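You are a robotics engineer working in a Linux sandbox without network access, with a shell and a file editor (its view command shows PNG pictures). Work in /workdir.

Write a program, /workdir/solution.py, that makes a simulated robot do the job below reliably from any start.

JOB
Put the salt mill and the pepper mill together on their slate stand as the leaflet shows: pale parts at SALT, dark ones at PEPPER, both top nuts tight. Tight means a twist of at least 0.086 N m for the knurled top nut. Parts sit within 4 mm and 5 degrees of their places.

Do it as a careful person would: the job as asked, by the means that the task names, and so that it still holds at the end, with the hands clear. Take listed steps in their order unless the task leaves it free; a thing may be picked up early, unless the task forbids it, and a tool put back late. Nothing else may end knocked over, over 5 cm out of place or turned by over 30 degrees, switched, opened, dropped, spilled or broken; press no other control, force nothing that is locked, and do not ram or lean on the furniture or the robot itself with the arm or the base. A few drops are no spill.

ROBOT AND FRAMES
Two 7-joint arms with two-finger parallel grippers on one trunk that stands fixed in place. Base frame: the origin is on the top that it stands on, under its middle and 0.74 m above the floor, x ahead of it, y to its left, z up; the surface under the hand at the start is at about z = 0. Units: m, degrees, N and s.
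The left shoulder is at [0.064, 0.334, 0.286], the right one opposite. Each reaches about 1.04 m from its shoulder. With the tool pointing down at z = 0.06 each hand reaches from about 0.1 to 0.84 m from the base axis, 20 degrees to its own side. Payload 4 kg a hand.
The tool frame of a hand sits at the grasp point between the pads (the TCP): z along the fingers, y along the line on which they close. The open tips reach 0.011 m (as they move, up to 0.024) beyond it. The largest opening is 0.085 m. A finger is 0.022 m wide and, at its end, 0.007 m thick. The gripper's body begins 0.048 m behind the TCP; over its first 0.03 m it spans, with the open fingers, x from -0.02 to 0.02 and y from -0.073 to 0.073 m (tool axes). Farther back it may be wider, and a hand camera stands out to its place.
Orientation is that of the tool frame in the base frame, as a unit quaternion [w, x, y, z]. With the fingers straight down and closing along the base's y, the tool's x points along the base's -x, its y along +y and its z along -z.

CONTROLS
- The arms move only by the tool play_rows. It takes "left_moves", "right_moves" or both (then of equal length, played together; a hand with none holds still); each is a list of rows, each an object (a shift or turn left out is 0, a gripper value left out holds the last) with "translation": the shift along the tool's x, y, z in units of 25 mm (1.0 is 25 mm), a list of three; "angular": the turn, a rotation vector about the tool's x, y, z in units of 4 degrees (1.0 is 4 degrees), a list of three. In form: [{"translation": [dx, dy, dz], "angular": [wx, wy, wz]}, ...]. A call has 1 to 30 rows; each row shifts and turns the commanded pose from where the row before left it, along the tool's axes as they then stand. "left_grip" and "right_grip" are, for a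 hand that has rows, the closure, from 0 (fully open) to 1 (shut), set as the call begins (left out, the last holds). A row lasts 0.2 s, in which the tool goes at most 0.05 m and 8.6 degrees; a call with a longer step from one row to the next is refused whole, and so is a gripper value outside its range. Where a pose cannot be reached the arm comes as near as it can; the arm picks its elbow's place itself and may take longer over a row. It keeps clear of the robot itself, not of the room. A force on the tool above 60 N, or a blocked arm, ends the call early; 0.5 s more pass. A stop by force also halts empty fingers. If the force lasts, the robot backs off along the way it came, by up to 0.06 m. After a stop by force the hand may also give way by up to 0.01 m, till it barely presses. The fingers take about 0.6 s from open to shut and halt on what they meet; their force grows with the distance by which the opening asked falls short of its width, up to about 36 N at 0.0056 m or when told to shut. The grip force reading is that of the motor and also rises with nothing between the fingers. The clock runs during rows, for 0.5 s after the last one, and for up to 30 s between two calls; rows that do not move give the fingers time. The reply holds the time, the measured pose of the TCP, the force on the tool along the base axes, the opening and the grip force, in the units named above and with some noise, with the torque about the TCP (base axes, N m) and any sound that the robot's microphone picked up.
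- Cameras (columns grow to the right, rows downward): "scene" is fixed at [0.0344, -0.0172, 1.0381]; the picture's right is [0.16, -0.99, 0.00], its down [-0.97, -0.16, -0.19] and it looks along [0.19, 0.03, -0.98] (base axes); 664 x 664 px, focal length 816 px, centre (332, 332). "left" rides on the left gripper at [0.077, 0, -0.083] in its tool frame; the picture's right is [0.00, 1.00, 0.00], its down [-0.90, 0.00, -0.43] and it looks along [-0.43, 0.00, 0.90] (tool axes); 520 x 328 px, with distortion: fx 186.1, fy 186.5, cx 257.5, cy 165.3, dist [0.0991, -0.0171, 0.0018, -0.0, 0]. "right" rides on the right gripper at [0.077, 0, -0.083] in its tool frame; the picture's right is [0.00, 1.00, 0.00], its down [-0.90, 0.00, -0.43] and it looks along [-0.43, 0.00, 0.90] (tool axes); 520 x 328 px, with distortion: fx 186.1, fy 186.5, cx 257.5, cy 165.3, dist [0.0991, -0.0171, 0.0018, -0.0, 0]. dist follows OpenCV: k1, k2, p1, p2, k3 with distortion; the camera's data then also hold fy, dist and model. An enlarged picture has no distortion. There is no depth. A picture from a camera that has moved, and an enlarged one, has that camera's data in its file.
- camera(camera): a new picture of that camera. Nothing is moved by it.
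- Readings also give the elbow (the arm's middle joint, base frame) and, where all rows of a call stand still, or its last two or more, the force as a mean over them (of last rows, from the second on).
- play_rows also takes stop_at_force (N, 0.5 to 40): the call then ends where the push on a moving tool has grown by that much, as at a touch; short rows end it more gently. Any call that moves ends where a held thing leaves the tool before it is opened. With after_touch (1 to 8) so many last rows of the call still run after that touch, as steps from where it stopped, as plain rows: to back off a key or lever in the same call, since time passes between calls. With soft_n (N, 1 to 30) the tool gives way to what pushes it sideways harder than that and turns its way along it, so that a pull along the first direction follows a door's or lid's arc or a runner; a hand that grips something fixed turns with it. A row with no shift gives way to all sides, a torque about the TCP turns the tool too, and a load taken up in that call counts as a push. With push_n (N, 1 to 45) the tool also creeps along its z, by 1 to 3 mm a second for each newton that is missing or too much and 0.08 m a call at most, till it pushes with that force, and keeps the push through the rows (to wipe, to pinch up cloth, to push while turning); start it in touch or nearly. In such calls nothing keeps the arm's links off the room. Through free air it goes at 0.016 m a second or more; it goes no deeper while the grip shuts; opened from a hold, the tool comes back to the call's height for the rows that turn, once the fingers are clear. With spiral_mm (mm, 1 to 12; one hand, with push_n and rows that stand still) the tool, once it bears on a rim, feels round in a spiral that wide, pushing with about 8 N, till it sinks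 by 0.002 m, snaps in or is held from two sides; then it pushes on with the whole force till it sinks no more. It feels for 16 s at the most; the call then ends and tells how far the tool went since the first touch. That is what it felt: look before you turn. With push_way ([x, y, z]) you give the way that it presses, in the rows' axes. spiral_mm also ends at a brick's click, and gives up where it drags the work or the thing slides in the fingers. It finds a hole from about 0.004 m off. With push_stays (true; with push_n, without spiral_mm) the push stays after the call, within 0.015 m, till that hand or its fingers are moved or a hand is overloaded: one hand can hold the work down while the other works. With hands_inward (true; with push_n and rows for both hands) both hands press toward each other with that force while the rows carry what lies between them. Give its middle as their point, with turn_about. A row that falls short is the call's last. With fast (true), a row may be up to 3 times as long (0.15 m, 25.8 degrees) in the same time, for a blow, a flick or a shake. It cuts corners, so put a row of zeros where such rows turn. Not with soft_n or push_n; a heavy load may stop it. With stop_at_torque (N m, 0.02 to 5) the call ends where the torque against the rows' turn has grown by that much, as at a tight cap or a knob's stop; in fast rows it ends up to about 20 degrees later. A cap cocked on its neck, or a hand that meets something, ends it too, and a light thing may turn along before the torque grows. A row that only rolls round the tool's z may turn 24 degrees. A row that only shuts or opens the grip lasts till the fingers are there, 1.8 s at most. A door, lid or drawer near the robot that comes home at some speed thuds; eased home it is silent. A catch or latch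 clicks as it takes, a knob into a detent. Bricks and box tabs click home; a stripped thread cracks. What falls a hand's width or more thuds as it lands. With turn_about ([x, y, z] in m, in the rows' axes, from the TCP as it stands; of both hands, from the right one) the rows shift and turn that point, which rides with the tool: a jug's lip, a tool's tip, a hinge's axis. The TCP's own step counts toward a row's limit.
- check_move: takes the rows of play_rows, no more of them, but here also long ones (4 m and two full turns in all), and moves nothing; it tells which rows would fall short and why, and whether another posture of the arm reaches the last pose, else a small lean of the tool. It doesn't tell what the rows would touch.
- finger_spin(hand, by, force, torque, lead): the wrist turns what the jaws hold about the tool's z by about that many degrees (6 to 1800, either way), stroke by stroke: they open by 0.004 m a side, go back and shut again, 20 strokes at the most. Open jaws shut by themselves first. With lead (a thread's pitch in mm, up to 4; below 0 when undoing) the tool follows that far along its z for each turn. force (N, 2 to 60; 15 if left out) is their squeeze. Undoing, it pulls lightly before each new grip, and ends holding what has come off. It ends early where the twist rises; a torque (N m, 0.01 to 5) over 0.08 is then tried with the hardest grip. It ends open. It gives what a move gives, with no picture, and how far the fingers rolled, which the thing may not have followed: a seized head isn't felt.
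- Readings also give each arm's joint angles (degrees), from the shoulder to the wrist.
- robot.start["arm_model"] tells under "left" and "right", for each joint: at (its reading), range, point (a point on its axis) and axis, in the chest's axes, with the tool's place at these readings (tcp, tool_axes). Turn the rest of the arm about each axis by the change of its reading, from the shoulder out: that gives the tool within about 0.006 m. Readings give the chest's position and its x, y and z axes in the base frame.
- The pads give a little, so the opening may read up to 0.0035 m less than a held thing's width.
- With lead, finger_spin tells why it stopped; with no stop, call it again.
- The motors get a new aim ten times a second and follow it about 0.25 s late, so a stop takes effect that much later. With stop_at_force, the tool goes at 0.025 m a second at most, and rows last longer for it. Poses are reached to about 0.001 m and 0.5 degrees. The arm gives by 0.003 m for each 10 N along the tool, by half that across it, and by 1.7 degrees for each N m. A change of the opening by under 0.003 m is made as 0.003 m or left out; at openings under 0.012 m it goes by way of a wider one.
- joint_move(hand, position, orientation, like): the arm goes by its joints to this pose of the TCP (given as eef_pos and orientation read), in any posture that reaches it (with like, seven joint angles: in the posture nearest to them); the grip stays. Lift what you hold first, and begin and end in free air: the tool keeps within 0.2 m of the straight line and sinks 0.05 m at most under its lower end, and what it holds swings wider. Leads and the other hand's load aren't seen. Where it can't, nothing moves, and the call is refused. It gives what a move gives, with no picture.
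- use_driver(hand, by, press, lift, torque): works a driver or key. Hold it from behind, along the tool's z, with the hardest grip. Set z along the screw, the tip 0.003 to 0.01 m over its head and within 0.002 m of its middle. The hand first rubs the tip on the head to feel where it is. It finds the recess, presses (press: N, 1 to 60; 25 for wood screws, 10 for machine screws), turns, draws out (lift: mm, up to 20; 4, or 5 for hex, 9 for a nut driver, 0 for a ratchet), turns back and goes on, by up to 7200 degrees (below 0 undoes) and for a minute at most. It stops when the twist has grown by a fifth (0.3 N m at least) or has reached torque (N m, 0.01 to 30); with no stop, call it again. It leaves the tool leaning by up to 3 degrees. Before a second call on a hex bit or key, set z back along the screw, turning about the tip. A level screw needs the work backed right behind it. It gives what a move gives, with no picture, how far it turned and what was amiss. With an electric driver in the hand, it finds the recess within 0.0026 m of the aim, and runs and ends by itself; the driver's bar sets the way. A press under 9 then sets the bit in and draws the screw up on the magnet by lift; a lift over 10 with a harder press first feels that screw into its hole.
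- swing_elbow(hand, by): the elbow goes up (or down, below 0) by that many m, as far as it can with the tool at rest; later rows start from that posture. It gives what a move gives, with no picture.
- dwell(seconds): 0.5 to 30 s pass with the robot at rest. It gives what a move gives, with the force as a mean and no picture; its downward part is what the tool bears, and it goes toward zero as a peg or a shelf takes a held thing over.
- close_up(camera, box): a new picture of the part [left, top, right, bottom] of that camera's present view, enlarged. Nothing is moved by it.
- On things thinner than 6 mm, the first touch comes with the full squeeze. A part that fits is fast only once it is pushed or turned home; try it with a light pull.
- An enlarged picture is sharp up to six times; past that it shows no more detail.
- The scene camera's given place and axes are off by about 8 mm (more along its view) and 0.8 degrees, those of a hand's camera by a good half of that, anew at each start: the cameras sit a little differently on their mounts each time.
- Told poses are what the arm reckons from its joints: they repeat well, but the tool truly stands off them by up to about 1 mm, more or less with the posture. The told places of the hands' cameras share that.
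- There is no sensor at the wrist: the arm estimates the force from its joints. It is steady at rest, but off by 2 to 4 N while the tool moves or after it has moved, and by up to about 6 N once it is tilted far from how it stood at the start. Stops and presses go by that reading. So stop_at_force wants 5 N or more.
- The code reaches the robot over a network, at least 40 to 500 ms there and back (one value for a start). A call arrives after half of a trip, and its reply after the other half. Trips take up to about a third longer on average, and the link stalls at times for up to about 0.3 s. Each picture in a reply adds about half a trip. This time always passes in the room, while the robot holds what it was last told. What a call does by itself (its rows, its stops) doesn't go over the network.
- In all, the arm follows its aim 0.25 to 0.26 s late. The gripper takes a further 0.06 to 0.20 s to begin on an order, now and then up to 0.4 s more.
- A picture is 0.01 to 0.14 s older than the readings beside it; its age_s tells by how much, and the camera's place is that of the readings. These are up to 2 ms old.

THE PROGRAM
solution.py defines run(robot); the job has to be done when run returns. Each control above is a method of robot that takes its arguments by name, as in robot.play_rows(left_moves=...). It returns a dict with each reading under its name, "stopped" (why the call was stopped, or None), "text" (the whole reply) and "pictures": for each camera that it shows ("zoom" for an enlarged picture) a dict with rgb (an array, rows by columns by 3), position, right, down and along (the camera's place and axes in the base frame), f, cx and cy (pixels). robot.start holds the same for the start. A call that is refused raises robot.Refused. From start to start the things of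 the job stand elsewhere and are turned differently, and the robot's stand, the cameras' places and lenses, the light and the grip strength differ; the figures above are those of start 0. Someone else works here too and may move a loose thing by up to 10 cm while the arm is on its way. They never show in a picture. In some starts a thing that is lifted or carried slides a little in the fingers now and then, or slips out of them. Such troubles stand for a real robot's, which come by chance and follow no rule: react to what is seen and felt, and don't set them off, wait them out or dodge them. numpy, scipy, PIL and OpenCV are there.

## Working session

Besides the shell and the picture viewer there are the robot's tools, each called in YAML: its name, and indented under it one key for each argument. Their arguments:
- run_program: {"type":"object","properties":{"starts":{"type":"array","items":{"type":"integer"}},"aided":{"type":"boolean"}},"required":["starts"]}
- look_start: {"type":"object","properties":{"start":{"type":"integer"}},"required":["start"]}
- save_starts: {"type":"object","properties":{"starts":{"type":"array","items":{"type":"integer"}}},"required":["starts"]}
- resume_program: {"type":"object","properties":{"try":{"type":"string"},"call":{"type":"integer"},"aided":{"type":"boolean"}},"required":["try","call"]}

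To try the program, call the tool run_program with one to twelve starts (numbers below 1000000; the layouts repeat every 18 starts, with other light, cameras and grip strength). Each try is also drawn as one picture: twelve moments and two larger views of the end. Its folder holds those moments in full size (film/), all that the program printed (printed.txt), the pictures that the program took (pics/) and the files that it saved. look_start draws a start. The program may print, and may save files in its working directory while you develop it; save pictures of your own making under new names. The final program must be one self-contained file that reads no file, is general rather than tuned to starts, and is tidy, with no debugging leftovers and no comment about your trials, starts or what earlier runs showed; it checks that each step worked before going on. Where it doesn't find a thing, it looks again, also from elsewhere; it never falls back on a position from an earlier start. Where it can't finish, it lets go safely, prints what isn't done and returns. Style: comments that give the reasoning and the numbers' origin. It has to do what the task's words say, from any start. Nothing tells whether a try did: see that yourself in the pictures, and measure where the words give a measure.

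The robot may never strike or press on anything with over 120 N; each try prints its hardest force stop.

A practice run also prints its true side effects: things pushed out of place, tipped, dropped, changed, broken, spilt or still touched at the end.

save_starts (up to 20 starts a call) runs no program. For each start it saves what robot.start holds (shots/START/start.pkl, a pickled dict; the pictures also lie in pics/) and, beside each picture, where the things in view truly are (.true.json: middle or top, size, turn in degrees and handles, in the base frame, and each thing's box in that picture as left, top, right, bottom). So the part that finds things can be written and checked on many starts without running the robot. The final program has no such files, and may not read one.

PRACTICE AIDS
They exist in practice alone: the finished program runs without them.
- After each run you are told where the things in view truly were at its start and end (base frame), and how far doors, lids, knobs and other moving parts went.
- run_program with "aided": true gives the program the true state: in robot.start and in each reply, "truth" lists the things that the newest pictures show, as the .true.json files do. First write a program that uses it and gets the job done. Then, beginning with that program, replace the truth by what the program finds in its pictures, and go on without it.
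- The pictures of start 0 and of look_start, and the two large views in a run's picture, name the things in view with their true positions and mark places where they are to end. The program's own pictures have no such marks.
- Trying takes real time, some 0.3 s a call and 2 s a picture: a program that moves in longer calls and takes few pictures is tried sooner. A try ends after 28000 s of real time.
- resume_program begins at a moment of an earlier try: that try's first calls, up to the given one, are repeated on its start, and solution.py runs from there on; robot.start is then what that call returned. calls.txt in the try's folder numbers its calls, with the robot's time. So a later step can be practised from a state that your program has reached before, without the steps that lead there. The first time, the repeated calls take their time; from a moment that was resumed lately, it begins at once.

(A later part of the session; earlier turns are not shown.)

```bash
cd /workdir/dev; cat src/65_scan.py src/70_mover.py
```

```text
# ---------------------------------------------------------------- searching pictures for a shape

@functools.lru_cache(maxsize=None)
def outlines(shape):
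    """48 points of the contour and their directions, for an eye in the shape's xz plane at 0, 4 ... 180 degrees off z."""
    table = []
    for angle in np.radians(np.arange(0.1, 181, 4)):
        eye = 0.4 * np.array([np.sin(angle), 0, np.cos(angle)]) + shape.height / 2 * UP
        contour = np.array(shape.contour(eye, 0.001))
        table.append(contour[:, np.linspace(0, contour.shape[1] - 1, 48).astype(int)])
    return np.array(table, np.float32)


def edge_maps(view, step):
    """The view's edges, and for twelve directions how near each pixel lies to an edge that runs so."""
    if view.maps.get("step") != step:
        channel = np.argmax(np.hypot(*view.slopes), 2)[..., None]
        right, down = (np.take_along_axis(slope, channel, 2)[..., 0] for slope in view.slopes)
        crest = cv2.Canny((16 * right).astype(np.int16), (16 * down).astype(np.int16), 16 * 3, 16 * 5, L2gradient=True) > 0
        runs = np.degrees(np.arctan2(right, -down))
        apart = np.array([distance_to(crest & (np.abs(wrap(runs - way, 180)) < 16)) for way in range(0, 180, 15)])
        # Trial poses lie `step` apart, so an edge counts from nearly that far. What clutter alone gives is taken off.
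        blur = float(0.6 * step * view.focal / view.distance)
        near = np.exp(-0.5 * np.square(np.minimum(apart / blur, 6)))
        view.maps.update(step=step, edges=(crest, near - cv2.GaussianBlur(near.mean(0), (0, 0), 4 * blur)))
    return view.maps["edges"]


def distance_to(mask):
    return cv2.distanceTransform((~mask).astype(np.uint8), cv2.DIST_L2, 3)


def rate(view, near, shape, origins, frames, stride):
    """For many poses at once: the summed nearness of the outline to edges, and the share of it that shows."""
    camera, table = view.camera, outlines(shape)[:, :, ::stride]
    origins = camera.local(origins).astype(np.float32)
    frames = (camera.frame.T @ frames).astype(np.float32)
    if isinstance(shape, Turned):
        axis = frames[:, :, 2]
        eye = -origins - shape.height / 2 * axis
        side = unit(np.cross(axis, eye))
        frames = np.stack([np.cross(side, axis), side, axis], -1).astype(np.float32)
        table = table[np.rint(angle_between(axis, eye) / 4).astype(int)]
    else:
        table = table[:1]
    x, y, z = np.moveaxis(frames @ np.swapaxes(table[:, 0], 1, 2) + origins[:, :, None], 1, 0)
    u, v, w = np.moveaxis(frames @ np.swapaxes(table[:, 1], 1, 2), 1, 0)
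    z = np.maximum(z, 0.01)
    direction = np.rint(np.arctan2(v * z - y * w, u * z - x * w) * (12 / np.pi)).astype(int) % 12
    column, row = (np.rint(float(middle) + view.focal * a / z).astype(int) for middle, a in zip(view.centre, (x, y)))
    shows = (column >= 0) & (column < view.size[0]) & (row >= 0) & (row < view.size[1])
    column, row = column * shows, row * shows
    shows &= z < view.screen[row, column]
    return (near[direction, row, column] * shows).mean(1), shows.mean(1)


def scan(views, shape, spots, step, rests, count):
    """The likeliest poses, 2 cm apart at least, among all `rests` put at all `spots`; as pairs of score and pose."""
    middles, inside, busy = spots + rests[0].at(min(shape.height / 2, shape.radius)), [], 0
    maps = [edge_maps(view, step) for view in views]
    for view, (crest, _) in zip(views, maps):
        pixels, depth = view.project(middles), view.camera.local(middles)[:, 2]
        reach, nearest = shape.radius * view.focal / np.maximum(depth, 0.05), np.clip(pixels, 0, view.size - 1).astype(int)
        inside.append(length(pixels - nearest) < reach)
        # Bare table need not be searched: a thing has edges within its radius in most views that could show it.
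        gaps = distance_to(crest & np.isinf(view.screen))[nearest[:, 1], nearest[:, 0]]
        busy = busy + view.shows(middles) * ((gaps < reach + 3) - 0.4)
    spot, rest = (a.ravel() for a in np.meshgrid(np.flatnonzero(busy > 0), np.arange(len(rests)), indexing="ij"))
    offsets, frames = stacked(rests)
    # A quarter of the outline sorts out most poses; the rest get all of it.
    for stride, keep in ((4, 3000), (1, 1000)):
        credit, share = np.zeros((2, len(spot)))
        for view, (_, near), within in zip(views, maps, inside):
            chosen = np.flatnonzero(within[spot])
            for batch in np.array_split(chosen, len(chosen) // 4000 + 1):
                origins = spots[spot[batch]] + offsets[rest[batch]]
                gain, shows = rate(view, near, shape, origins, frames[rest[batch]], stride)
                credit[batch] += gain
                share[batch] += shows
        scores = credit / (share + 0.5)
        best = np.argsort(-scores)[:keep]
        spot, rest, scores = spot[best], rest[best], scores[best]
    found = []
    while len(spot) and len(found) < count:
        found.append((scores[0], Pose(spots[spot[0]] + offsets[rest[0]], frames[rest[0]])))
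        apart = length(spots[spot] - spots[spot[0]]) > 0.02
        spot, rest, scores = spot[apart], rest[apart], scores[apart]
    return found


def best_first(pairs):
    return sorted(pairs, key=lambda pair: -pair[0])


def likely_poses(views, shape, spots, step, count):
    """A part's likeliest poses at these spots, lying any way, fitted to the views; as pairs of match and pose."""
    # Turning by this angle moves its ends by about two steps.
    angle, found = min(30, np.degrees(2.3 * step / shape.extent)), []
    for tilt in np.linspace(0, shape.tilt, 2 * int(shape.tilt / angle / 2 + 0.8) + 1):
        yaws = np.linspace(0, 360, int(360 / angle * np.sin(np.radians(tilt))) + 1, endpoint=False)
        found += scan(views, shape, spots, step, [shape.resting(tilt, yaw) for yaw in yaws], count)
    fitted = [fit(views, shape, pose, anywhere(1.2 * step) + tipped(pose, 0.7 * angle), shape.height / 2)
              for _, pose in best_first(found)[:4 * count + 3]]
    return best_first((match * min(1, share / 0.5), pose) for pose, match, share in fitted)


def grid(low, high, step):
    """Points on the table."""
    x, y = np.meshgrid(np.arange(low[0], high[0], step), np.arange(low[1], high[1], step))
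    return np.column_stack([x.ravel(), y.ravel(), np.zeros(x.size)])


# ---------------------------------------------------------------- moving among the things, and looking at them

class Thing:
    def __init__(self, shape, pose, shade=0.0):
        self.shape, self.pose, self.shade = shape, pose, shade
        self.mill = None                # for a part: the mill in which it is seated

    def middle(self):
        return self.pose.at(self.shape.height / 2)

    def solids(self):
        return self.shape.solids(self.pose)


class Option:
    """A posture of one arm with the tool's pose in it, the number of that pose among those offered, and a cost."""

    def __init__(self, hand, q, pose, index, cost):
        self.hand, self.q, self.pose, self.index, self.cost = hand, q, pose, index, cost


class Mover(Body):
    """Takes the hands from place to place, clear of all that is known."""

    def __init__(self, robot):
        super().__init__(robot)
        self.things, self.bounds = [], []
        self.errors = {hand: np.zeros(6) for hand in HANDS}
        self.mounts = {hand: self.pose(hand).seeing(told_pose(robot.start["pictures"][hand])) for hand in HANDS}
        self.parked = set()

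    def thing_solids(self, but=None):
        return [solid for thing in self.things if thing is not but for solid in thing.solids()]

    def space(self, hand, opening=None, held=None, hold=None, alone=False):
        """The room for one hand; `held` is a thing in it at the pose `hold`. `alone` leaves the other arm out."""
        other = column(self.arms[OTHER[hand]]) if alone else self.solids(OTHER[hand])
        return Space(self.arms[hand], TRUNK + self.bounds + self.thing_solids(held) + other,
                     self.opening(hand) if opening is None else opening, held.shape.balls(hold) if hold else ())

    def options(self, hand, space, tcps, frames, costs=0.0, drop=0.0, below=None):
        """Ways to hold the tool at the poses and to go `drop` straight down from them (in the space `below`).

        Costs count like degrees of joint travel. The cheapest way comes first.
        """
        arm, below = self.arms[hand], below or space
        tcps, costs = np.broadcast_to(tcps, (len(frames), 3)), np.broadcast_to(costs, len(frames))
        room = space.way_room(tcps, frames, drop, below)
        fine = np.flatnonzero(room)
        if not len(fine):
            return []
        q, index = arm.inverse(tcps[fine], frames[fine], np.arange(-75, 76, 15))
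        index, keep = fine[index], arm.slack(q) > 8
        q, index = q[keep], index[keep]
        slack, links = arm.slack(q), space.link_room(q)
        keep = links > 0.01
        if drop:
            depths = np.linspace(0, drop, int(drop / 0.03) + 2)[1:]
            postures, free = below.follow(q, [tcps[index] - depth * UP for depth in depths], [frames[index]] * len(depths))
            keep, slack = keep & free, np.minimum(slack, arm.slack(postures[-1]))
        change = np.abs(q - self.joints(hand))
        cost = (costs[index] + change.max(1) / 2 + change.sum(1) / 6 + 3 * np.maximum(0, 30 - slack)
                + 6000 * np.maximum(0, 0.015 - room[index]) + 1500 * np.maximum(0, 0.04 - links))
        return [Option(hand, q[k], Pose(tcps[index[k]], frames[index[k]]), index[k], cost[k])
                for k in np.argsort(cost) if keep[k]]

    def travel(self, options, space, ceiling=np.inf):
        """Goes to the first of the options to which there is a way, and returns it."""
        for option in options[:3] + options[3::max(1, len(options) // 3)]:
            hand = option.hand
            path = space.route(self.joints(hand), option.q, ceiling)
            if path is None:
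                continue
            self.parked.discard(hand)
            for q in path:
                start = self.joints(hand)
                # In short hops the robot's own way between two postures is the one that was checked here.
                count = int(np.abs(q - start).max() // 45) + 1
                for i in range(1, count + 1):
                    self.step(hand, start + (q - start) * i / count, option.pose if q is path[-1] and i == count else None)
            return option
        raise NoWay("there is no free way")

    def step(self, hand, q, goal=None):
        start = self.joints(hand)
        between = start + np.linspace(0, 1, int(np.abs(q - start).max() / 2) + 2)[1:, None] * (q - start)
        poses = [Pose(*pose) for pose in zip(*self.arms[hand].forward(between)[:2])]
        try:
            stop = self.hop(hand, q, goal or poses[-1])
        except Trouble:
            stop = self.glide(hand, poses[:-1] + [goal or poses[-1]])       # refused: rows along the same way
        self.insist(stop)

    def carry(self, hand, space, goals, drop=0.0, below=None):
        """Takes a load to one of the tool poses, from which it can go `drop` down. Returns the number of that pose.

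        It goes the direct way and no higher than it must, as one carries anything that could fall.
        """
        start, (tcps, frames), below = self.aim[hand], stacked(goals), below or space
        room = space.way_room(tcps, frames, drop, below)
        costs = np.degrees(length(turn_between(start.frame, frames))) + 6000 * np.maximum(0, 0.015 - room)
        for index in [index for index in np.argsort(costs) if room[index]][:14]:
            way = self.low_way(space, start, goals[index])
            if way is None:
                continue
            onward = way + steps(goals[index], goals[index].raised(-drop), 0.03)
            postures, free = space.follow(self.joints(hand)[None], *stacked(onward))
            if free[0] and space.arm.slack(postures[len(way) - 1:, 0]).min() > 15:
                self.insist(self.glide(hand, way, rest=1))
                return index
        ceiling = max(start.origin[2], tcps[:, 2].max()) + 0.15
        return self.travel(self.options(hand, space, tcps, frames, 0.0, drop, below), space, ceiling).index

    @staticmethod
    def low_way(space, start, goal):
        line = [start] + steps(start, goal, 0.02)
        (tcps, frames), lowest = stacked(line), min(start.origin[2], goal.origin[2])
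        wanted = min(0.02, space.hand_room(tcps[[0, -1]], frames[[0, -1]]).min() - 0.001)
        tcps[1:-1, 2], tight = lowest, np.ones(len(line), bool)
        while True:
            tight[tight] = space.hand_room(tcps[tight], frames[tight]) < wanted
            if not tight.any():
                break
            tcps[tight, 2] += 0.015
            if tcps[:, 2].max() > 0.4:
                return None
        # The hand is up one step before an obstacle, and climbs by 3 cm a step.
        apart = np.abs(np.arange(len(line)) - np.arange(len(line))[:, None])
        heights = (tcps[:, 2] - 0.03 * np.maximum(apart - 1, 0)).max(1)
        corners = [start] + [pose.raised(height - pose.origin[2]) for pose, height in zip(line, heights)] + [goal]
        way = [pose for a, b in zip(corners, corners[1:]) for pose in steps(a, b, 0.022)]
        return way if space.hand_room(*stacked(way)).min() > min(wanted, 0.008) - 0.002 else None

    def park(self, hand):
        """High in front of its own shoulder, out of the other hand's way."""
        if hand not in self.parked:
            side, space = np.sign(self.arms[hand].shoulder[1]), self.space(hand)
            places = np.repeat([[0.38, side * y, 0.4] for y in (0.4, 0.34, 0.28)], 12, 0)
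            frames = tool_frame(np.tile(np.arange(0, 360, 30.0), 3))
            self.travel(self.options(hand, space, places, frames, np.repeat([0, 60, 120], 12)), space)
            self.parked.add(hand)

    def face(self, hand, target, distances, yaws, leans, costs=0.0, aside=0.0):
        """Brings the hand's camera to look at the target; the arguments list the poses to choose from."""
        distances, yaws, leans = (a.ravel() for a in np.broadcast_arrays(distances, yaws, leans))
        frames, mount, space = tool_frame(yaws, leans), self.mounts[hand], self.space(hand)
        # The target lies 8 degrees above the picture's middle, away from the fingers, and at the slope `aside`.
        sight = mount.frame @ unit([aside, -0.14, 1])
        tcps = target - distances[:, None] * (frames @ sight) - frames @ mount.origin
        rays = target - np.arange(0.045, 0.17, 0.01)[:, None] * (frames @ sight)[:, None]
        hidden = gap(TRUNK + self.thing_solids() + space.column, rays, 0.012) < 0
        return self.travel(self.options(hand, space, tcps, frames, np.ravel(costs) + 150 * hidden), space)

    def look(self, hand, target, radius):
        """An enlarged view, from where the hand is, of what lies within `radius` of the target."""
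        lens, mount = self.robot.start["pictures"][hand], self.mounts[hand]
        size = np.array(lens["rgb"].shape[1::-1])
        seen = mounted(self.pose(hand).carrying(mount), self.errors[hand]).local(target)
        slope = seen[:2] / max(seen[2], 0.02)
        square, (k1, k2) = min(slope @ slope, 3.0), lens["dist"][:2]
        middle = np.array([lens["cx"], lens["cy"]]) + lens["f"] * slope * (1 + k1 * square + k2 * square ** 2)
        half = size / 2 * np.clip(2 * lens["f"] * radius * (1 + square / 2) / max(seen[2], 0.02) / size[1], 1 / 6, 1)
        middle = np.clip(middle, half, size - half)
        try:
            picture = self.robot.close_up(camera=hand, box=[*(middle - half), *(middle + half)])["pictures"]["zoom"]
        except self.robot.Refused as why:
            raise Trouble(f"close_up was refused: {why}")
        # The camera's place is reckoned from the TCP's, so that what is seen and what is commanded err alike.
        frame = told_pose(picture).frame
        told = Pose(self.pose(hand).origin + frame @ mount.frame.T @ mount.origin, frame)
        return View(picture, told, self.errors[hand], target).behind(TRUNK + self.solids("left") + self.solids("right"))
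```

```bash
cd /workdir/dev; cat src/80_survey.py
```

```text
# ---------------------------------------------------------------- finding the things

# Share of a contour that must have an edge under it. A thing that is there gives 0.55 to 0.95, clutter up to 0.45.
MATCH = 0.5


def box(low, high):
    low, high = np.array(low, float), np.array(high, float)
    return Solid((low + high) / 2, (high - low) / 2)


def spun(yaws):
    return [Pose(np.zeros(3)).spun(yaw) for yaw in yaws]


class Surveyor(Mover):
    """Finds the stand, the leaflet and the parts, and learns how the cameras sit on the hands."""

    def __init__(self, robot):
        super().__init__(robot)
        self.stand = self.block = self.leaflet = self.sides = None
        self.stands = {}            # the stand's pose as each arm reckons it; they differ by about a millimetre
        self.sockets = {}           # for each mill, its socket in the stand's frame
        self.strays = []            # places where something only looked like a part, with that part's shape
        self.rounds = 0

    def parts(self, shape=None):
        return [thing for thing in self.things if thing.shape in (PARTS if shape is None else [shape])]

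    def loose(self, shape=None):
        return [part for part in self.parts(shape) if part.mill is None]

    def screened(self, views, but=None):
        solids = [solid for part in self.parts() if part is not but for solid in part.solids()]
        return [view.behind(solids) for view in views]

    def fence(self, unknown=False):
        """Keeps the arms out of all space that is not known to be free."""
        right, left = self.sides or (-0.3, 0.3)
        # Beside the parts there may be low things of other jobs; further out and ahead, walls.
        self.bounds = [box((-1, left, -1), (2, 2, 0.04)), box((-1, -2, -1), (2, right, 0.04)), box((0.66, -2, -1), (2, 2, 2)),
                       box((-1, max(0.46, left + 0.015), -1), (2, 2, 2)), box((-1, -2, -1), (2, min(-0.51, right - 0.05), 2))]
        if unknown:
            self.bounds.append(box((-1, -2, -1), (2, 2, 0.16)))         # no loose part is taller
        if self.leaflet is None:
            self.bounds.append(box((0.45, -2, -1), (2, 2, 0.3)))
        else:
            # A slab behind its leaning face, 5 cm too wide on either side; more leaflets may stand in line with it.
            face = self.leaflet.pose.carrying(Pose(np.zeros(3), turn([0, np.radians(20), 0])))
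            self.bounds += [Solid(face.place([0.05, 0, 0.142]), (0.05, 0.26, 0.142), face.frame),
                            box((face.origin[0] - 0.02, -2, -1), (2, right - 0.04, 0.3))]

    def overview(self):
        """Views from above that cover the table in front of the robot, from other sides and wider at each call."""
        views = {hand: [] for hand in HANDS}
        yaws, leans, distances = (a.ravel() for a in np.meshgrid(np.arange(0, 360, 30.0), [-12, 0, 15], [0.39, 0.45]))
        for hand, side in zip(HANDS, (1, -1)):
            self.park(OTHER[hand])
            for x, y in ((0.43, 0.3), (0.24, 0.3), (0.05, 0.3), (0.05, 0.1), (0.24, 0.1), (0.43, 0.1)):
                target = np.array([x, side * y, 0.02])
                costs = np.abs(wrap(yaws - azimuth(target) - 135 * self.rounds)) / 1.5 + np.abs(leans + 5) + 600 * distances
                with contextlib.suppress(NoWay):
                    self.face(hand, target, distances, yaws, leans, costs)
                    views[hand].append(self.look(hand, target, 0.19 if self.rounds else 0.16))
        self.rounds += 1
        return views

    def views_of(self, target, radius):
        """Close views of a place from three sides, by the hand that is at work or else by the nearer one."""
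        yaws, leans, distances = (a.ravel() for a in np.meshgrid(np.arange(0, 360, 20.0), [-10, 8, 25], [0.2, 0.25, 0.32]))
        views = []
        for hand in sorted(HANDS, key=lambda hand: length(self.arms[hand].shoulder - target) + 0.2 * (hand in self.parked)):
            costs = 2.5 * (25 - leans) + 800 * distances
            with contextlib.suppress(NoWay):
                while len(views) < 3:
                    self.park(OTHER[hand])
                    yaw = yaws[self.face(hand, target, distances, yaws, leans, costs).index]
                    costs = costs + 4 * np.maximum(0, 75 - np.abs(wrap(yaws - yaw)))
                    views.append(self.look(hand, target, radius))
        return views

    def survey(self):
        """Looks the whole table over, and brings what is known of it up to date."""
        for hand in HANDS:
            self.park(hand)
        self.fence(unknown=True)
        try:
            tiles = self.overview()
            views = tiles["left"] + tiles["right"]
            moved = not self.sockets or not self.still_there(views, self.stand)
            if moved:
                self.find_stand(views)
                for hand in HANDS[::-1]:
                    tiles[hand, "stand"] = self.learn_camera(hand, [], [(180, 0, 0.33, 0.6), (90, -10, 0.33, -0.6),
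                                                                        (0, -30, 0.33, 0.6), (-90, 10, 0.34, -0.6)], 0.02)
                    for view in tiles[hand]:
                        view.camera = mounted(view.told, self.errors[hand])
                    views += tiles[hand, "stand"]
                self.read_labels(tiles["left", "stand"] + tiles["right", "stand"])
            self.find_fixtures(views)
            self.find_standing_parts(views)
        finally:
            self.fence()
        self.find_other_parts(views)
        for hand in HANDS if moved else ():
            self.learn_camera(hand, tiles[hand, "stand"], [(-135, 20, 0.22, 0), (135, 25, 0.22, 0), (45, -25, 0.2, 0),
                                                           (-45, 0, 0.2, 0)], 0.004)

    def still_there(self, views, thing):
        pose, match, share = fit(self.screened(views, thing), thing.shape, thing.pose, on_table(0.003))
        note("still", thing.shape.name, match, share)
        return share < 0.3 or match > 0.4

    def find_stand(self, views):
        spots, found = grid((0.1, -0.3), (0.5, 0.3), 0.005), []
        # One view at a time, since the cameras' errors, not yet known, set the views a centimetre apart.
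        for view in views:
            for _, pose in scan([view], STAND, spots, 0.005, spun(range(0, 360, 4)), 1):
                pose, match, share = fit([view], STAND, pose, anywhere(0.01) + twists(4 * UP))
                found.append((match * share, Pose(pose.origin * [1, 1, 0], pose.frame)))
        if not found or best_first(found)[0][0] < 0.4:
            raise Trouble("the stand was not found")
        if self.stand is None:
            self.stand = Thing(STAND, best_first(found)[0][1])
            self.things.append(self.stand)
        self.place_stand(best_first(found)[0][1])

    def place_stand(self, pose):
        for part in self.parts():
            if part.mill:
                part.pose = pose.carrying(self.stand.pose.seeing(part.pose))
        self.stand.pose = pose

    def learn_camera(self, hand, views, poses, doubt):
        """Adds views of the stand from (yaw, lean, distance, sideways slope), and calibrates the camera on them all."""
        views, target = list(views), self.stand.pose.at(0.03)
        yaws, leans = np.meshgrid([0, 15, -15, 30, -30], [0, 12, -12, 25])
        self.park(OTHER[hand])
        for yaw, lean, distance, aside in poses:
            with contextlib.suppress(NoWay):
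                self.face(hand, target, distance, yaw + yaws, lean + leans, 2 * np.abs(yaws) + 3 * np.abs(leans), aside)
                views.append(self.look(hand, target, 0.075))
        error, pose, count = calibrate(self.screened(views), self.stand.pose, self.errors[hand], doubt)
        note("camera", hand, count, len(views), error[:3] * 1e3, np.degrees(error[3:]), pose.origin * 1e3)
        if count < 3:
            raise Trouble("too few views of the stand agree")
        self.errors[hand], self.stands[hand] = error, pose
        self.place_stand(Pose(pose.origin * [1, 1, 0], pose.frame))
        for view in views:
            view.camera = mounted(view.told, error)
        return views

    def read_labels(self, views):
        """SALT is printed on a pale label, PEPPER on a dark one."""
        patch, tones = grid((-0.009, -0.026), (0.01, 0.027), 0.003), []
        for label in LABELS:
            points = self.stand.pose.place(label + patch)
            seen = [view.sample(view.tones, view.project(points)[None])[0, view.shows(points), 0] for view in views]
            tones.append(np.median(np.hstack(seen)))
        note("labels", *tones)
        self.sockets = dict(zip(MILLS, SOCKETS[np.argsort(tones)[::-1]]))

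    def find_fixtures(self, views):
        """The leaflet and the spindle block, which the hands must keep off."""
        for name, shape, spots, yaws in (("leaflet", LEAFLET, grid((0.35, -0.3), (0.7, 0.3), 0.005), np.arange(-24, 25, 1.5)),
                                         ("block", BLOCK, grid((0.05, -0.35), (0.55, 0.35), 0.005), range(0, 180, 5))):
            thing = getattr(self, name)
            if thing is None or not self.still_there(views, thing):
                for _, pose in scan(views, shape, spots, 0.005, spun(yaws), 1):
                    pose, match, _ = fit(views, shape, pose, on_table(0.006) + twists(3 * UP))
                    note(name, pose.origin * 1e3, azimuth(pose.frame[:, 0]), match)
                    if match > MATCH:
                        setattr(self, name, Thing(shape, pose))
        self.things = [thing for thing in (self.stand, self.block) if thing] + self.parts()

    def spots(self, shape, reach, step):
        """Where a part of that shape could be, within `reach` to either side of the stand: heights of its support."""
        spots = grid((-0.06, self.stand.pose.origin[1] - reach), (0.66, self.stand.pose.origin[1] + reach), step)
        free = gap(TRUNK[:1] + [solid for arm in self.arms.values() for solid in column(arm)], spots[:, None], 0.0) > 0
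        for slab in filter(None, (self.stand, self.block)):
            spots[(np.abs(slab.pose.local(spots)) < slab.shape.size)[:, :2].all(1), 2] = slab.shape.height
        if self.leaflet:
            behind, aside, _ = self.leaflet.pose.local(spots).T
            free &= (behind < 0) | (np.abs(aside) > LEAFLET.radius)
        for part in self.loose():
            free &= length((spots - part.middle())[:, :2]) > min(part.shape.radius, 0.02) + 0.004
        shafts = []
        for mill, socket in self.sockets.items():
            foot = self.stand.pose.place(socket)
            free &= length((spots - foot)[:, :2]) > 0.02
            if sum(part.mill == mill for part in self.parts()) == PARTS.index(shape):
                shafts += [foot + height * UP for height in np.arange(shape.seat, 0.04 if shape is SPINDLE else TIP, step)]
        return np.vstack([spots[free], *shafts])

    def add_part(self, views, shape, pose):
        part = Thing(shape, levelled(shape, pose), shade(views, shape, pose))
        self.things.append(part)
        right, left = self.sides or self.stand.pose.origin[1] + np.array([-0.25, 0.25])
        self.sides = min(right, part.middle()[1] - 0.06), max(left, part.middle()[1] + 0.06)

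    def find_standing_parts(self, views):
        """Forgets the parts that have gone from their places, and adds those that plainly stand on the table."""
        first = not self.parts()
        for part in [part for part in self.loose() if not self.still_there(views, part)]:
            self.things.remove(part)
        # Large parts come first, since their rims and holes could pass for the small ones.
        for shape in (BARREL, HEAD, SPINDLE, RING, PLATE, NUT) if first else ():
            clear, spots = self.screened(views), self.spots(shape, 0.345, 0.003)
            for _, pose in scan(clear, shape, spots[spots[:, 2] == 0], 0.003, spun([0]), 2):
                pose, match, _ = fit(clear, shape, pose, on_table(0.004))
                note("found", shape.name, pose.origin * 1e3, match)
                if match > MATCH:
                    self.add_part(clear, shape, pose)

    def find_other_parts(self, views):
        """Parts that have been moved or have fallen may lie any way, so each likely place is looked at closely."""
        for shape in (BARREL, HEAD, SPINDLE, RING, PLATE, NUT):
            if len(self.parts(shape)) == 2:
                continue
            step = np.clip(shape.extent / 4, 0.004, 0.006)
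            spots = self.spots(shape, 0.55, step)
            for place in [place for stray, place in self.strays if stray is shape]:
                spots = spots[length((spots - place)[:, :2]) > 0.012]
            likely = self.unclaimed(shape, likely_poses(self.screened(views), shape, spots, step, 3))
            # Of two that look alike, the one nearer the stand is likelier to belong to this job.
            likely = best_first((match - 0.4 * abs(pose.origin[1] - self.stand.pose.origin[1]), pose) for match, pose in likely)
            tried = []
            for match, pose in likely:
                middle = pose.at(shape.height / 2)
                if len(self.parts(shape)) < 2 and len(tried) < 4 and all(length(middle - place) > 0.025 for place in tried):
                    note("likely", shape.name, middle * 1e3, angle_between(pose.axis, UP), match)
                    tried.append(middle)
                    if not self.inspect(shape, pose):
                        self.strays.append((shape, middle))
            self.fence()

    def unclaimed(self, shape, likely):
        """Leaves out the poses that are only a second reading of a part that is known already."""
        solids = [solid for part in self.loose() for solid in part.solids()]
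        return [(match, pose) for match, pose in likely if gap(solids, pose.at(shape.height / 2)[None, None], 0.006)[0] > 0]

    def inspect(self, shape, pose):
        """Looks closely at where a part is thought to be; if one is there, in whatever pose, it is added to the things."""
        middle, guess = pose.at(shape.height / 2), Thing(shape, pose)
        self.things.append(guess)
        try:
            views = self.screened(self.views_of(middle, shape.extent + 0.02), guess)
        finally:
            self.things.remove(guess)
        spots = self.spots(shape, 0.55, 0.003)
        likely = self.unclaimed(shape, likely_poses(views, shape, spots[length((spots - middle)[:, :2]) < 0.018], 0.003, 1))
        expected, match, _ = fit(views, shape, pose, anywhere(0.004) + tipped(pose, 4), shape.height / 2)
        note("inspect", shape.name, (expected.origin - pose.origin) * 1e3, match,
             [(round(angle_between(p.axis, UP)), round(float(m), 2)) for m, p in likely[:5]])
        match, pose = best_first(likely + [(match + 0.02, expected)])[0]
        if match > MATCH:
            self.add_part(views, shape, pose)
        return match > MATCH


def levelled(shape, pose):
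    """The same place in a frame whose y is level; a part that stands within 2 degrees of upright counts as upright."""
    axis = pose.axis if angle_between(pose.axis, UP) > 2 else UP
    if shape is RING and axis[2] < 0:           # it is the same either way up
        axis = -axis
    return Pose(pose.at(shape.height / 2) - shape.height / 2 * axis, frame_about(axis))
```

```bash
cd /workdir/dev; cat src/85_grasp.py
```

```text
# ---------------------------------------------------------------- taking parts up and putting them down

HOVER = 0.06                # the hand stops this far above a grasp, where its camera sees the part between the fingers
SPINS = np.arange(0, 360, 15.0)
# How high a part's underside is held before it goes down: over the shaft's tip, and for those with a narrow hole
# high enough for the camera to see that tip past them.
ABOVE = {SPINDLE: 0.08, RING: TIP + 0.026, BARREL: TIP + 0.026, PLATE: TIP + 0.05, HEAD: TIP + 0.07, NUT: TIP + 0.035}
# Tilts at which a part may be put down on the way to being upright. From those under 90 it settles upright by itself.
RESTS = {SPINDLE: (0,), RING: (0,), BARREL: (0, 90), PLATE: (0, 70, 90), HEAD: (0, 45, 70, 90), NUT: (0, 90)}


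def hold_for(shape, grip, slant, limits):
    """The part's pose in the tool frame, with the tool at `slant` to its axis; None if the pads cannot hold it so.

    Of the pads, 22 by 37 mm, as much as possible lies on the band `grip`. `limits` are pairs of a direction in the
    part's frame and how far that way from the part's origin the pads may reach.
    """
    frame, middle, band = tool_frame(0, slant), grip[:2].mean(), np.linspace(grip[0], grip[1], 11)[:, None]
    aside, deep = (a.ravel() for a in np.meshgrid(np.arange(-9, 9.1, 0.5) / 1000, np.arange(-2, 22.1, 0.5) / 1000))
    across, along = aside + (band - middle) * frame[2, 0], deep - (band - middle) * frame[2, 2]
    margin = np.minimum(np.minimum(along, 0.037 - along), 0.011 - np.abs(across))
    quality = np.clip(margin / 0.005, 0, 1).mean(0) - 2 * np.abs(deep - 0.016) - 2 * np.abs(aside)
    fine = margin.max(0) > 0.0035
    for way, room in limits:
        x, _, z = way @ frame
        fine &= middle * way[2] + 0.011 * abs(x) - aside * x + deep * z <= room + 1e-6
    if not fine.any():
        return None
    best = np.argmax(quality + 9 * fine)
    return Pose(middle * UP - frame @ [aside[best], 0, fingertip(shape.width(grip)) - deep[best]], frame).inverse()


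def holding(poses, hold):
    """The tool's poses that put the part at these."""
    return [pose.carrying(hold.inverse()) for pose in poses]


class Grasp:
    """How a part is to be taken, and where to: `rest` is None for its seat, else its tilt on the table."""

    def __init__(self, hand, part, grip, slant, hold, spins, rest):
        self.hand, self.part, self.slant, self.hold, self.spins, self.rest = hand, part, slant, hold, spins, rest
        self.width = part.shape.width(grip)
        self.opening = min(self.width + 0.024, FULL_OPENING)

    def tools(self):
        return holding([self.part.pose.spun(spin) for spin in self.spins], self.hold)


class Handler(Surveyor):
    """Picks parts up, and puts them down where and how the next grasp needs them."""

    def __init__(self, robot):
        super().__init__(robot)
        self.grasp = None           # set while a hand is down at a part or holds it
        self.way_out = 0.0          # the height to which that hand must rise before it may move aside

    def seat(self, hand, shape, mill):
        stand = self.stands[hand] if hand else self.stand.pose
        return Pose(stand.place(self.sockets[mill] + shape.seat * UP), stand.frame)

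    def shaft_of(self, part):
        """The mill on whose socket or shaft the part sits, at whatever height; else None."""
        for mill in MILLS:
            if part.pose.axis[2] > 0.8 and length((part.pose.origin - self.seat(None, part.shape, mill).origin)[:2]) < 0.014:
                return mill
        return None

    def lift_for(self, part):
        return max(0.04, ABOVE[part.shape] - part.pose.origin[2]) if self.shaft_of(part) else 0.04

    def grasps(self, hand, part, rest):
        """The grasps that keep the pads off the table here and off what lies under the part at its next place."""
        shape, pose, tilt = part.shape, part.pose, angle_between(part.pose.axis, UP)
        slants = [0] if shape is NUT and rest is None else range(-150, 151, 5 if tilt > 20 or shape is RING else 10)
        for slant in sorted(slants, key=lambda slant: (abs(slant) - tilt) ** 2 + (abs(slant) - (rest or 0)) ** 2):
            frames = np.array([pose.spun(spin).frame for spin in SPINS]) @ tool_frame(0, slant)
            fine = (np.abs(frames[:, 2, 1]) < 0.08) & (frames[:, 2, 2] < min(-0.35, frames[:, 2, 2].min() + 0.1))
            if not fine.any() or abs(abs(slant) - (rest or 0)) > (90 if rest is None else 65):
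                continue
            # A part that has to be turned over is taken near its middle, where its weight does not twist it.
            for grip in shape.grips[::1 if tilt < 45 else -1]:
                limits = [(-pose.spun(spin).frame[2], pose.origin[2] - shape.lowest(pose) - 0.0025) for spin in SPINS[fine]]
                if rest is None:
                    limits.append((-UP, -grip[2]))
                else:                       # on the table it may be let go 4 mm early
                    resting = shape.resting(rest).spun(180 * (slant > 0))
                    limits.append((-resting.frame[2], resting.origin[2] + 0.002))
                hold = hold_for(shape, grip, slant, limits)
                if hold:
                    yield Grasp(hand, part, grip, slant, hold, SPINS[fine], rest)

    def spaces(self, grasp, alone=False):
        """The room for the hand with the part in it, and for the hand by itself."""
        return (self.space(grasp.hand, grasp.opening, grasp.part, grasp.hold, alone),
                self.space(grasp.hand, grasp.opening, grasp.part, None, alone))

    def over_seat(self, grasp, mill, spins=SPINS):
        """The tool's poses above the part's seat, and how far it has to go down from them."""
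        shape = grasp.part.shape
        drop = ABOVE[shape] - shape.seat
        return holding([self.seat(grasp.hand, shape, mill).raised(drop).spun(spin) for spin in spins], grasp.hold), drop

    def over_table(self, grasp):
        """The same for free places on the table, near where the part is."""
        part, (right, left) = grasp.part, self.sides
        spots = grid((0.15, right + 0.08), (0.45, left - 0.08), 0.02)
        room = np.minimum(gap(TRUNK + self.bounds + self.thing_solids(part), spots[:, None] + 0.01 * UP, 0.0), 0.1)
        costs, poses = length(spots - part.middle()) - 8 * room, []
        for _ in range(3):
            spot = spots[np.argmin(costs)]
            costs = costs + 0.5 * (length(spots - spot) < 0.07)
            spot = spot + self.stands[grasp.hand].origin[2] * UP
            poses += [part.shape.resting(grasp.rest, yaw).spun(180 * (grasp.slant > 0)).moved(spot) for yaw in SPINS[::2]]
        tools = holding(poses, grasp.hold)
        pads = min(tools[0].place([x, 0, fingertip(grasp.width)])[2] for x in (-0.011, 0.011))
        return [tool.raised(HOVER + max(0, 0.002 - pads)) for tool in tools], HOVER

    def plan(self, part, mill):
        """A grasp that takes the part to its seat; failing that, one that leaves it lying better on the table."""
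        tilt, drop = angle_between(part.pose.axis, UP), max(HOVER, self.lift_for(part))
        for rest in (None, *(rest for rest in RESTS[part.shape] if rest == 0 or rest < tilt - 25)):
            for hand in sorted(HANDS, key=lambda hand: length(self.arms[hand].shoulder - part.middle())):
                for grasp in self.grasps(hand, part, rest):
                    tcps, frames = stacked(grasp.tools())
                    if self.options(hand, self.space(hand, grasp.opening, alone=True), tcps + drop * UP, frames, 0.0, drop):
                        goals, down = self.over_seat(grasp, mill) if rest is None else self.over_table(grasp)
                        loaded, empty = self.spaces(grasp, alone=True)
                        if self.options(hand, loaded, *stacked(goals), 0.0, down, empty):
                            return grasp
        raise NoWay(f"the {part.shape.name} cannot be reached")

    def shots(self, hand, shape, pose):
        """Views of a part from where the hand is. The long spindle gets a second one of its foot."""
        views = [self.look(hand, pose.at(shape.height / 2), shape.extent + 0.014)]
        return views + ([self.look(hand, pose.at(0.02), 0.03)] if shape is SPINDLE else [])

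    def check_neighbours(self, hand, part):
        """Before the hand goes down among them: the tall things round about must still be where they were."""
        views = [self.look(hand, part.middle(), 0.3)]
        for other in self.loose():
            if other is not part and other.shape.height > 0.03 and length(other.middle() - part.middle()) < 0.2:
                if not self.still_there(views, other):
                    raise Trouble(f"a {other.shape.name} nearby has been moved")

    def close_on(self, grasp):
        """Goes over the part, looks where exactly it lies now, goes down and shuts the fingers."""
        hand, part, shape, drop = grasp.hand, grasp.part, grasp.part.shape, max(HOVER, self.lift_for(grasp.part))
        self.park(OTHER[hand])
        self.grip(hand, grasp.opening)
        space, (tcps, frames) = self.space(hand), stacked(grasp.tools())
        index = self.travel(self.options(hand, space, tcps + drop * UP, frames, 0.0, drop), space).index
        views = self.screened(self.shots(hand, shape, part.pose), part)
        # One view tells no heights; a part that stands on the table has the table's.
        standing = part.pose.axis[2] > 0.999 and abs(part.pose.origin[2]) < 0.004
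        pose = part.pose.raised(self.stands[hand].origin[2] - part.pose.origin[2]) if standing else part.pose
        freedoms = on_table(0.008) + ([] if abs(pose.axis[2]) > 0.95 else twists(8 * UP))
        pose, match, share = fit(views, shape, pose, freedoms, shape.height / 2)
        note("pick", shape.name, hand, grasp.slant, grasp.rest, (pose.origin - part.pose.origin) * 1e3, match, share)
        if match < MATCH - 0.05:
            raise Trouble(f"the {shape.name} is no longer where it was")
        part.pose = pose
        self.check_neighbours(hand, part)
        tool = grasp.tools()[index]
        self.line(hand, tool.raised(drop))
        self.grasp, self.way_out = grasp, tool.origin[2] + drop
        self.line(hand, tool, 0.008, stop_at_force=12, rest=1)
        if length(self.pose(hand).origin - tool.origin) > 0.003:
            raise Trouble(f"the fingers met something on the way down to the {shape.name}")
        self.grip(hand, 0)
        # The fingers bring the part to their middle.
        grasp.hold = self.pose(hand).seeing(pose.spun(grasp.spins[index]))
        grasp.hold.origin[1] -= grasp.hold.at(grasp.hold.local(np.zeros(3))[2])[1]
        note("  grip", self.opening(hand) * 1e3, grasp.width * 1e3, (self.pose(hand).origin - tool.origin) * 1e3)
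        self.check_grip(grasp)

    def check_grip(self, grasp):
        # The pads give by up to 3.5 mm.
        if not max(grasp.width - 0.005, 0.003) < self.opening(grasp.hand) < grasp.width + 0.004:
            raise Trouble(f"the {grasp.part.shape.name} is not in the fingers")

    def pick(self, grasp):
        self.close_on(grasp)
        lift = self.lift_for(grasp.part)
        self.way_out = self.aim[grasp.hand].origin[2] + lift
        self.insist(self.line(grasp.hand, self.aim[grasp.hand].raised(lift), 0.008))
        self.check_grip(grasp)

    def bring(self, grasp, goals, drop=0.0):
        """Carries the part to one of the tool's poses; returns the number of that one."""
        self.way_out, (loaded, empty) = 0.0, self.spaces(grasp)
        index = self.carry(grasp.hand, loaded, goals, drop, empty)
        grasp.part.pose = self.pose(grasp.hand).carrying(grasp.hold)
        self.way_out = self.aim[grasp.hand].origin[2]
        self.check_grip(grasp)
        return index

    def set_down(self, grasp):
        goals, drop = self.over_table(grasp)
        goal = goals[self.bring(grasp, goals, drop)]
        self.line(grasp.hand, goal.raised(0.012 - drop), 0.008, stop_at_force=8) \
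            or self.line(grasp.hand, goal.raised(-drop), 0.002, stop_at_force=6, rest=1)
        self.release(grasp)

    def release(self, grasp):
        """Opens the fingers and rises. The part is then no longer among the things until it has been seen again."""
        grasp.part.pose = self.pose(grasp.hand).carrying(grasp.hold)
        self.grip(grasp.hand, grasp.opening)
        self.rise(grasp.hand)
        self.things.remove(grasp.part)
        self.grasp = None

    def rise(self, hand):
        aim = self.aim[hand]
        if self.way_out > aim.origin[2] + 0.002:
            return self.line(hand, aim.raised(self.way_out - aim.origin[2]), 0.012)
        return None

    def let_go(self):
        """After trouble: whatever the hand still holds goes gently onto the table, and the hand goes up."""
        grasp = self.grasp
        if grasp is None:
            return
        hand = grasp.hand
        if grasp.width / 2 < self.opening(hand) < grasp.opening - 0.006:
            with contextlib.suppress(Trouble):
                self.rise(hand)
                for grasp.rest in (0, 90):
                    with contextlib.suppress(NoWay):
                        return self.set_down(grasp)
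            if self.opening(hand) > grasp.width / 2:
                # No free place can be reached: straight down, until the part or the fingers touch.
                self.way_out = max(self.way_out, self.aim[hand].origin[2])
                self.line(hand, self.aim[hand].raised(-self.aim[hand].origin[2]), 0.003, stop_at_force=6)
        self.release(grasp)
```

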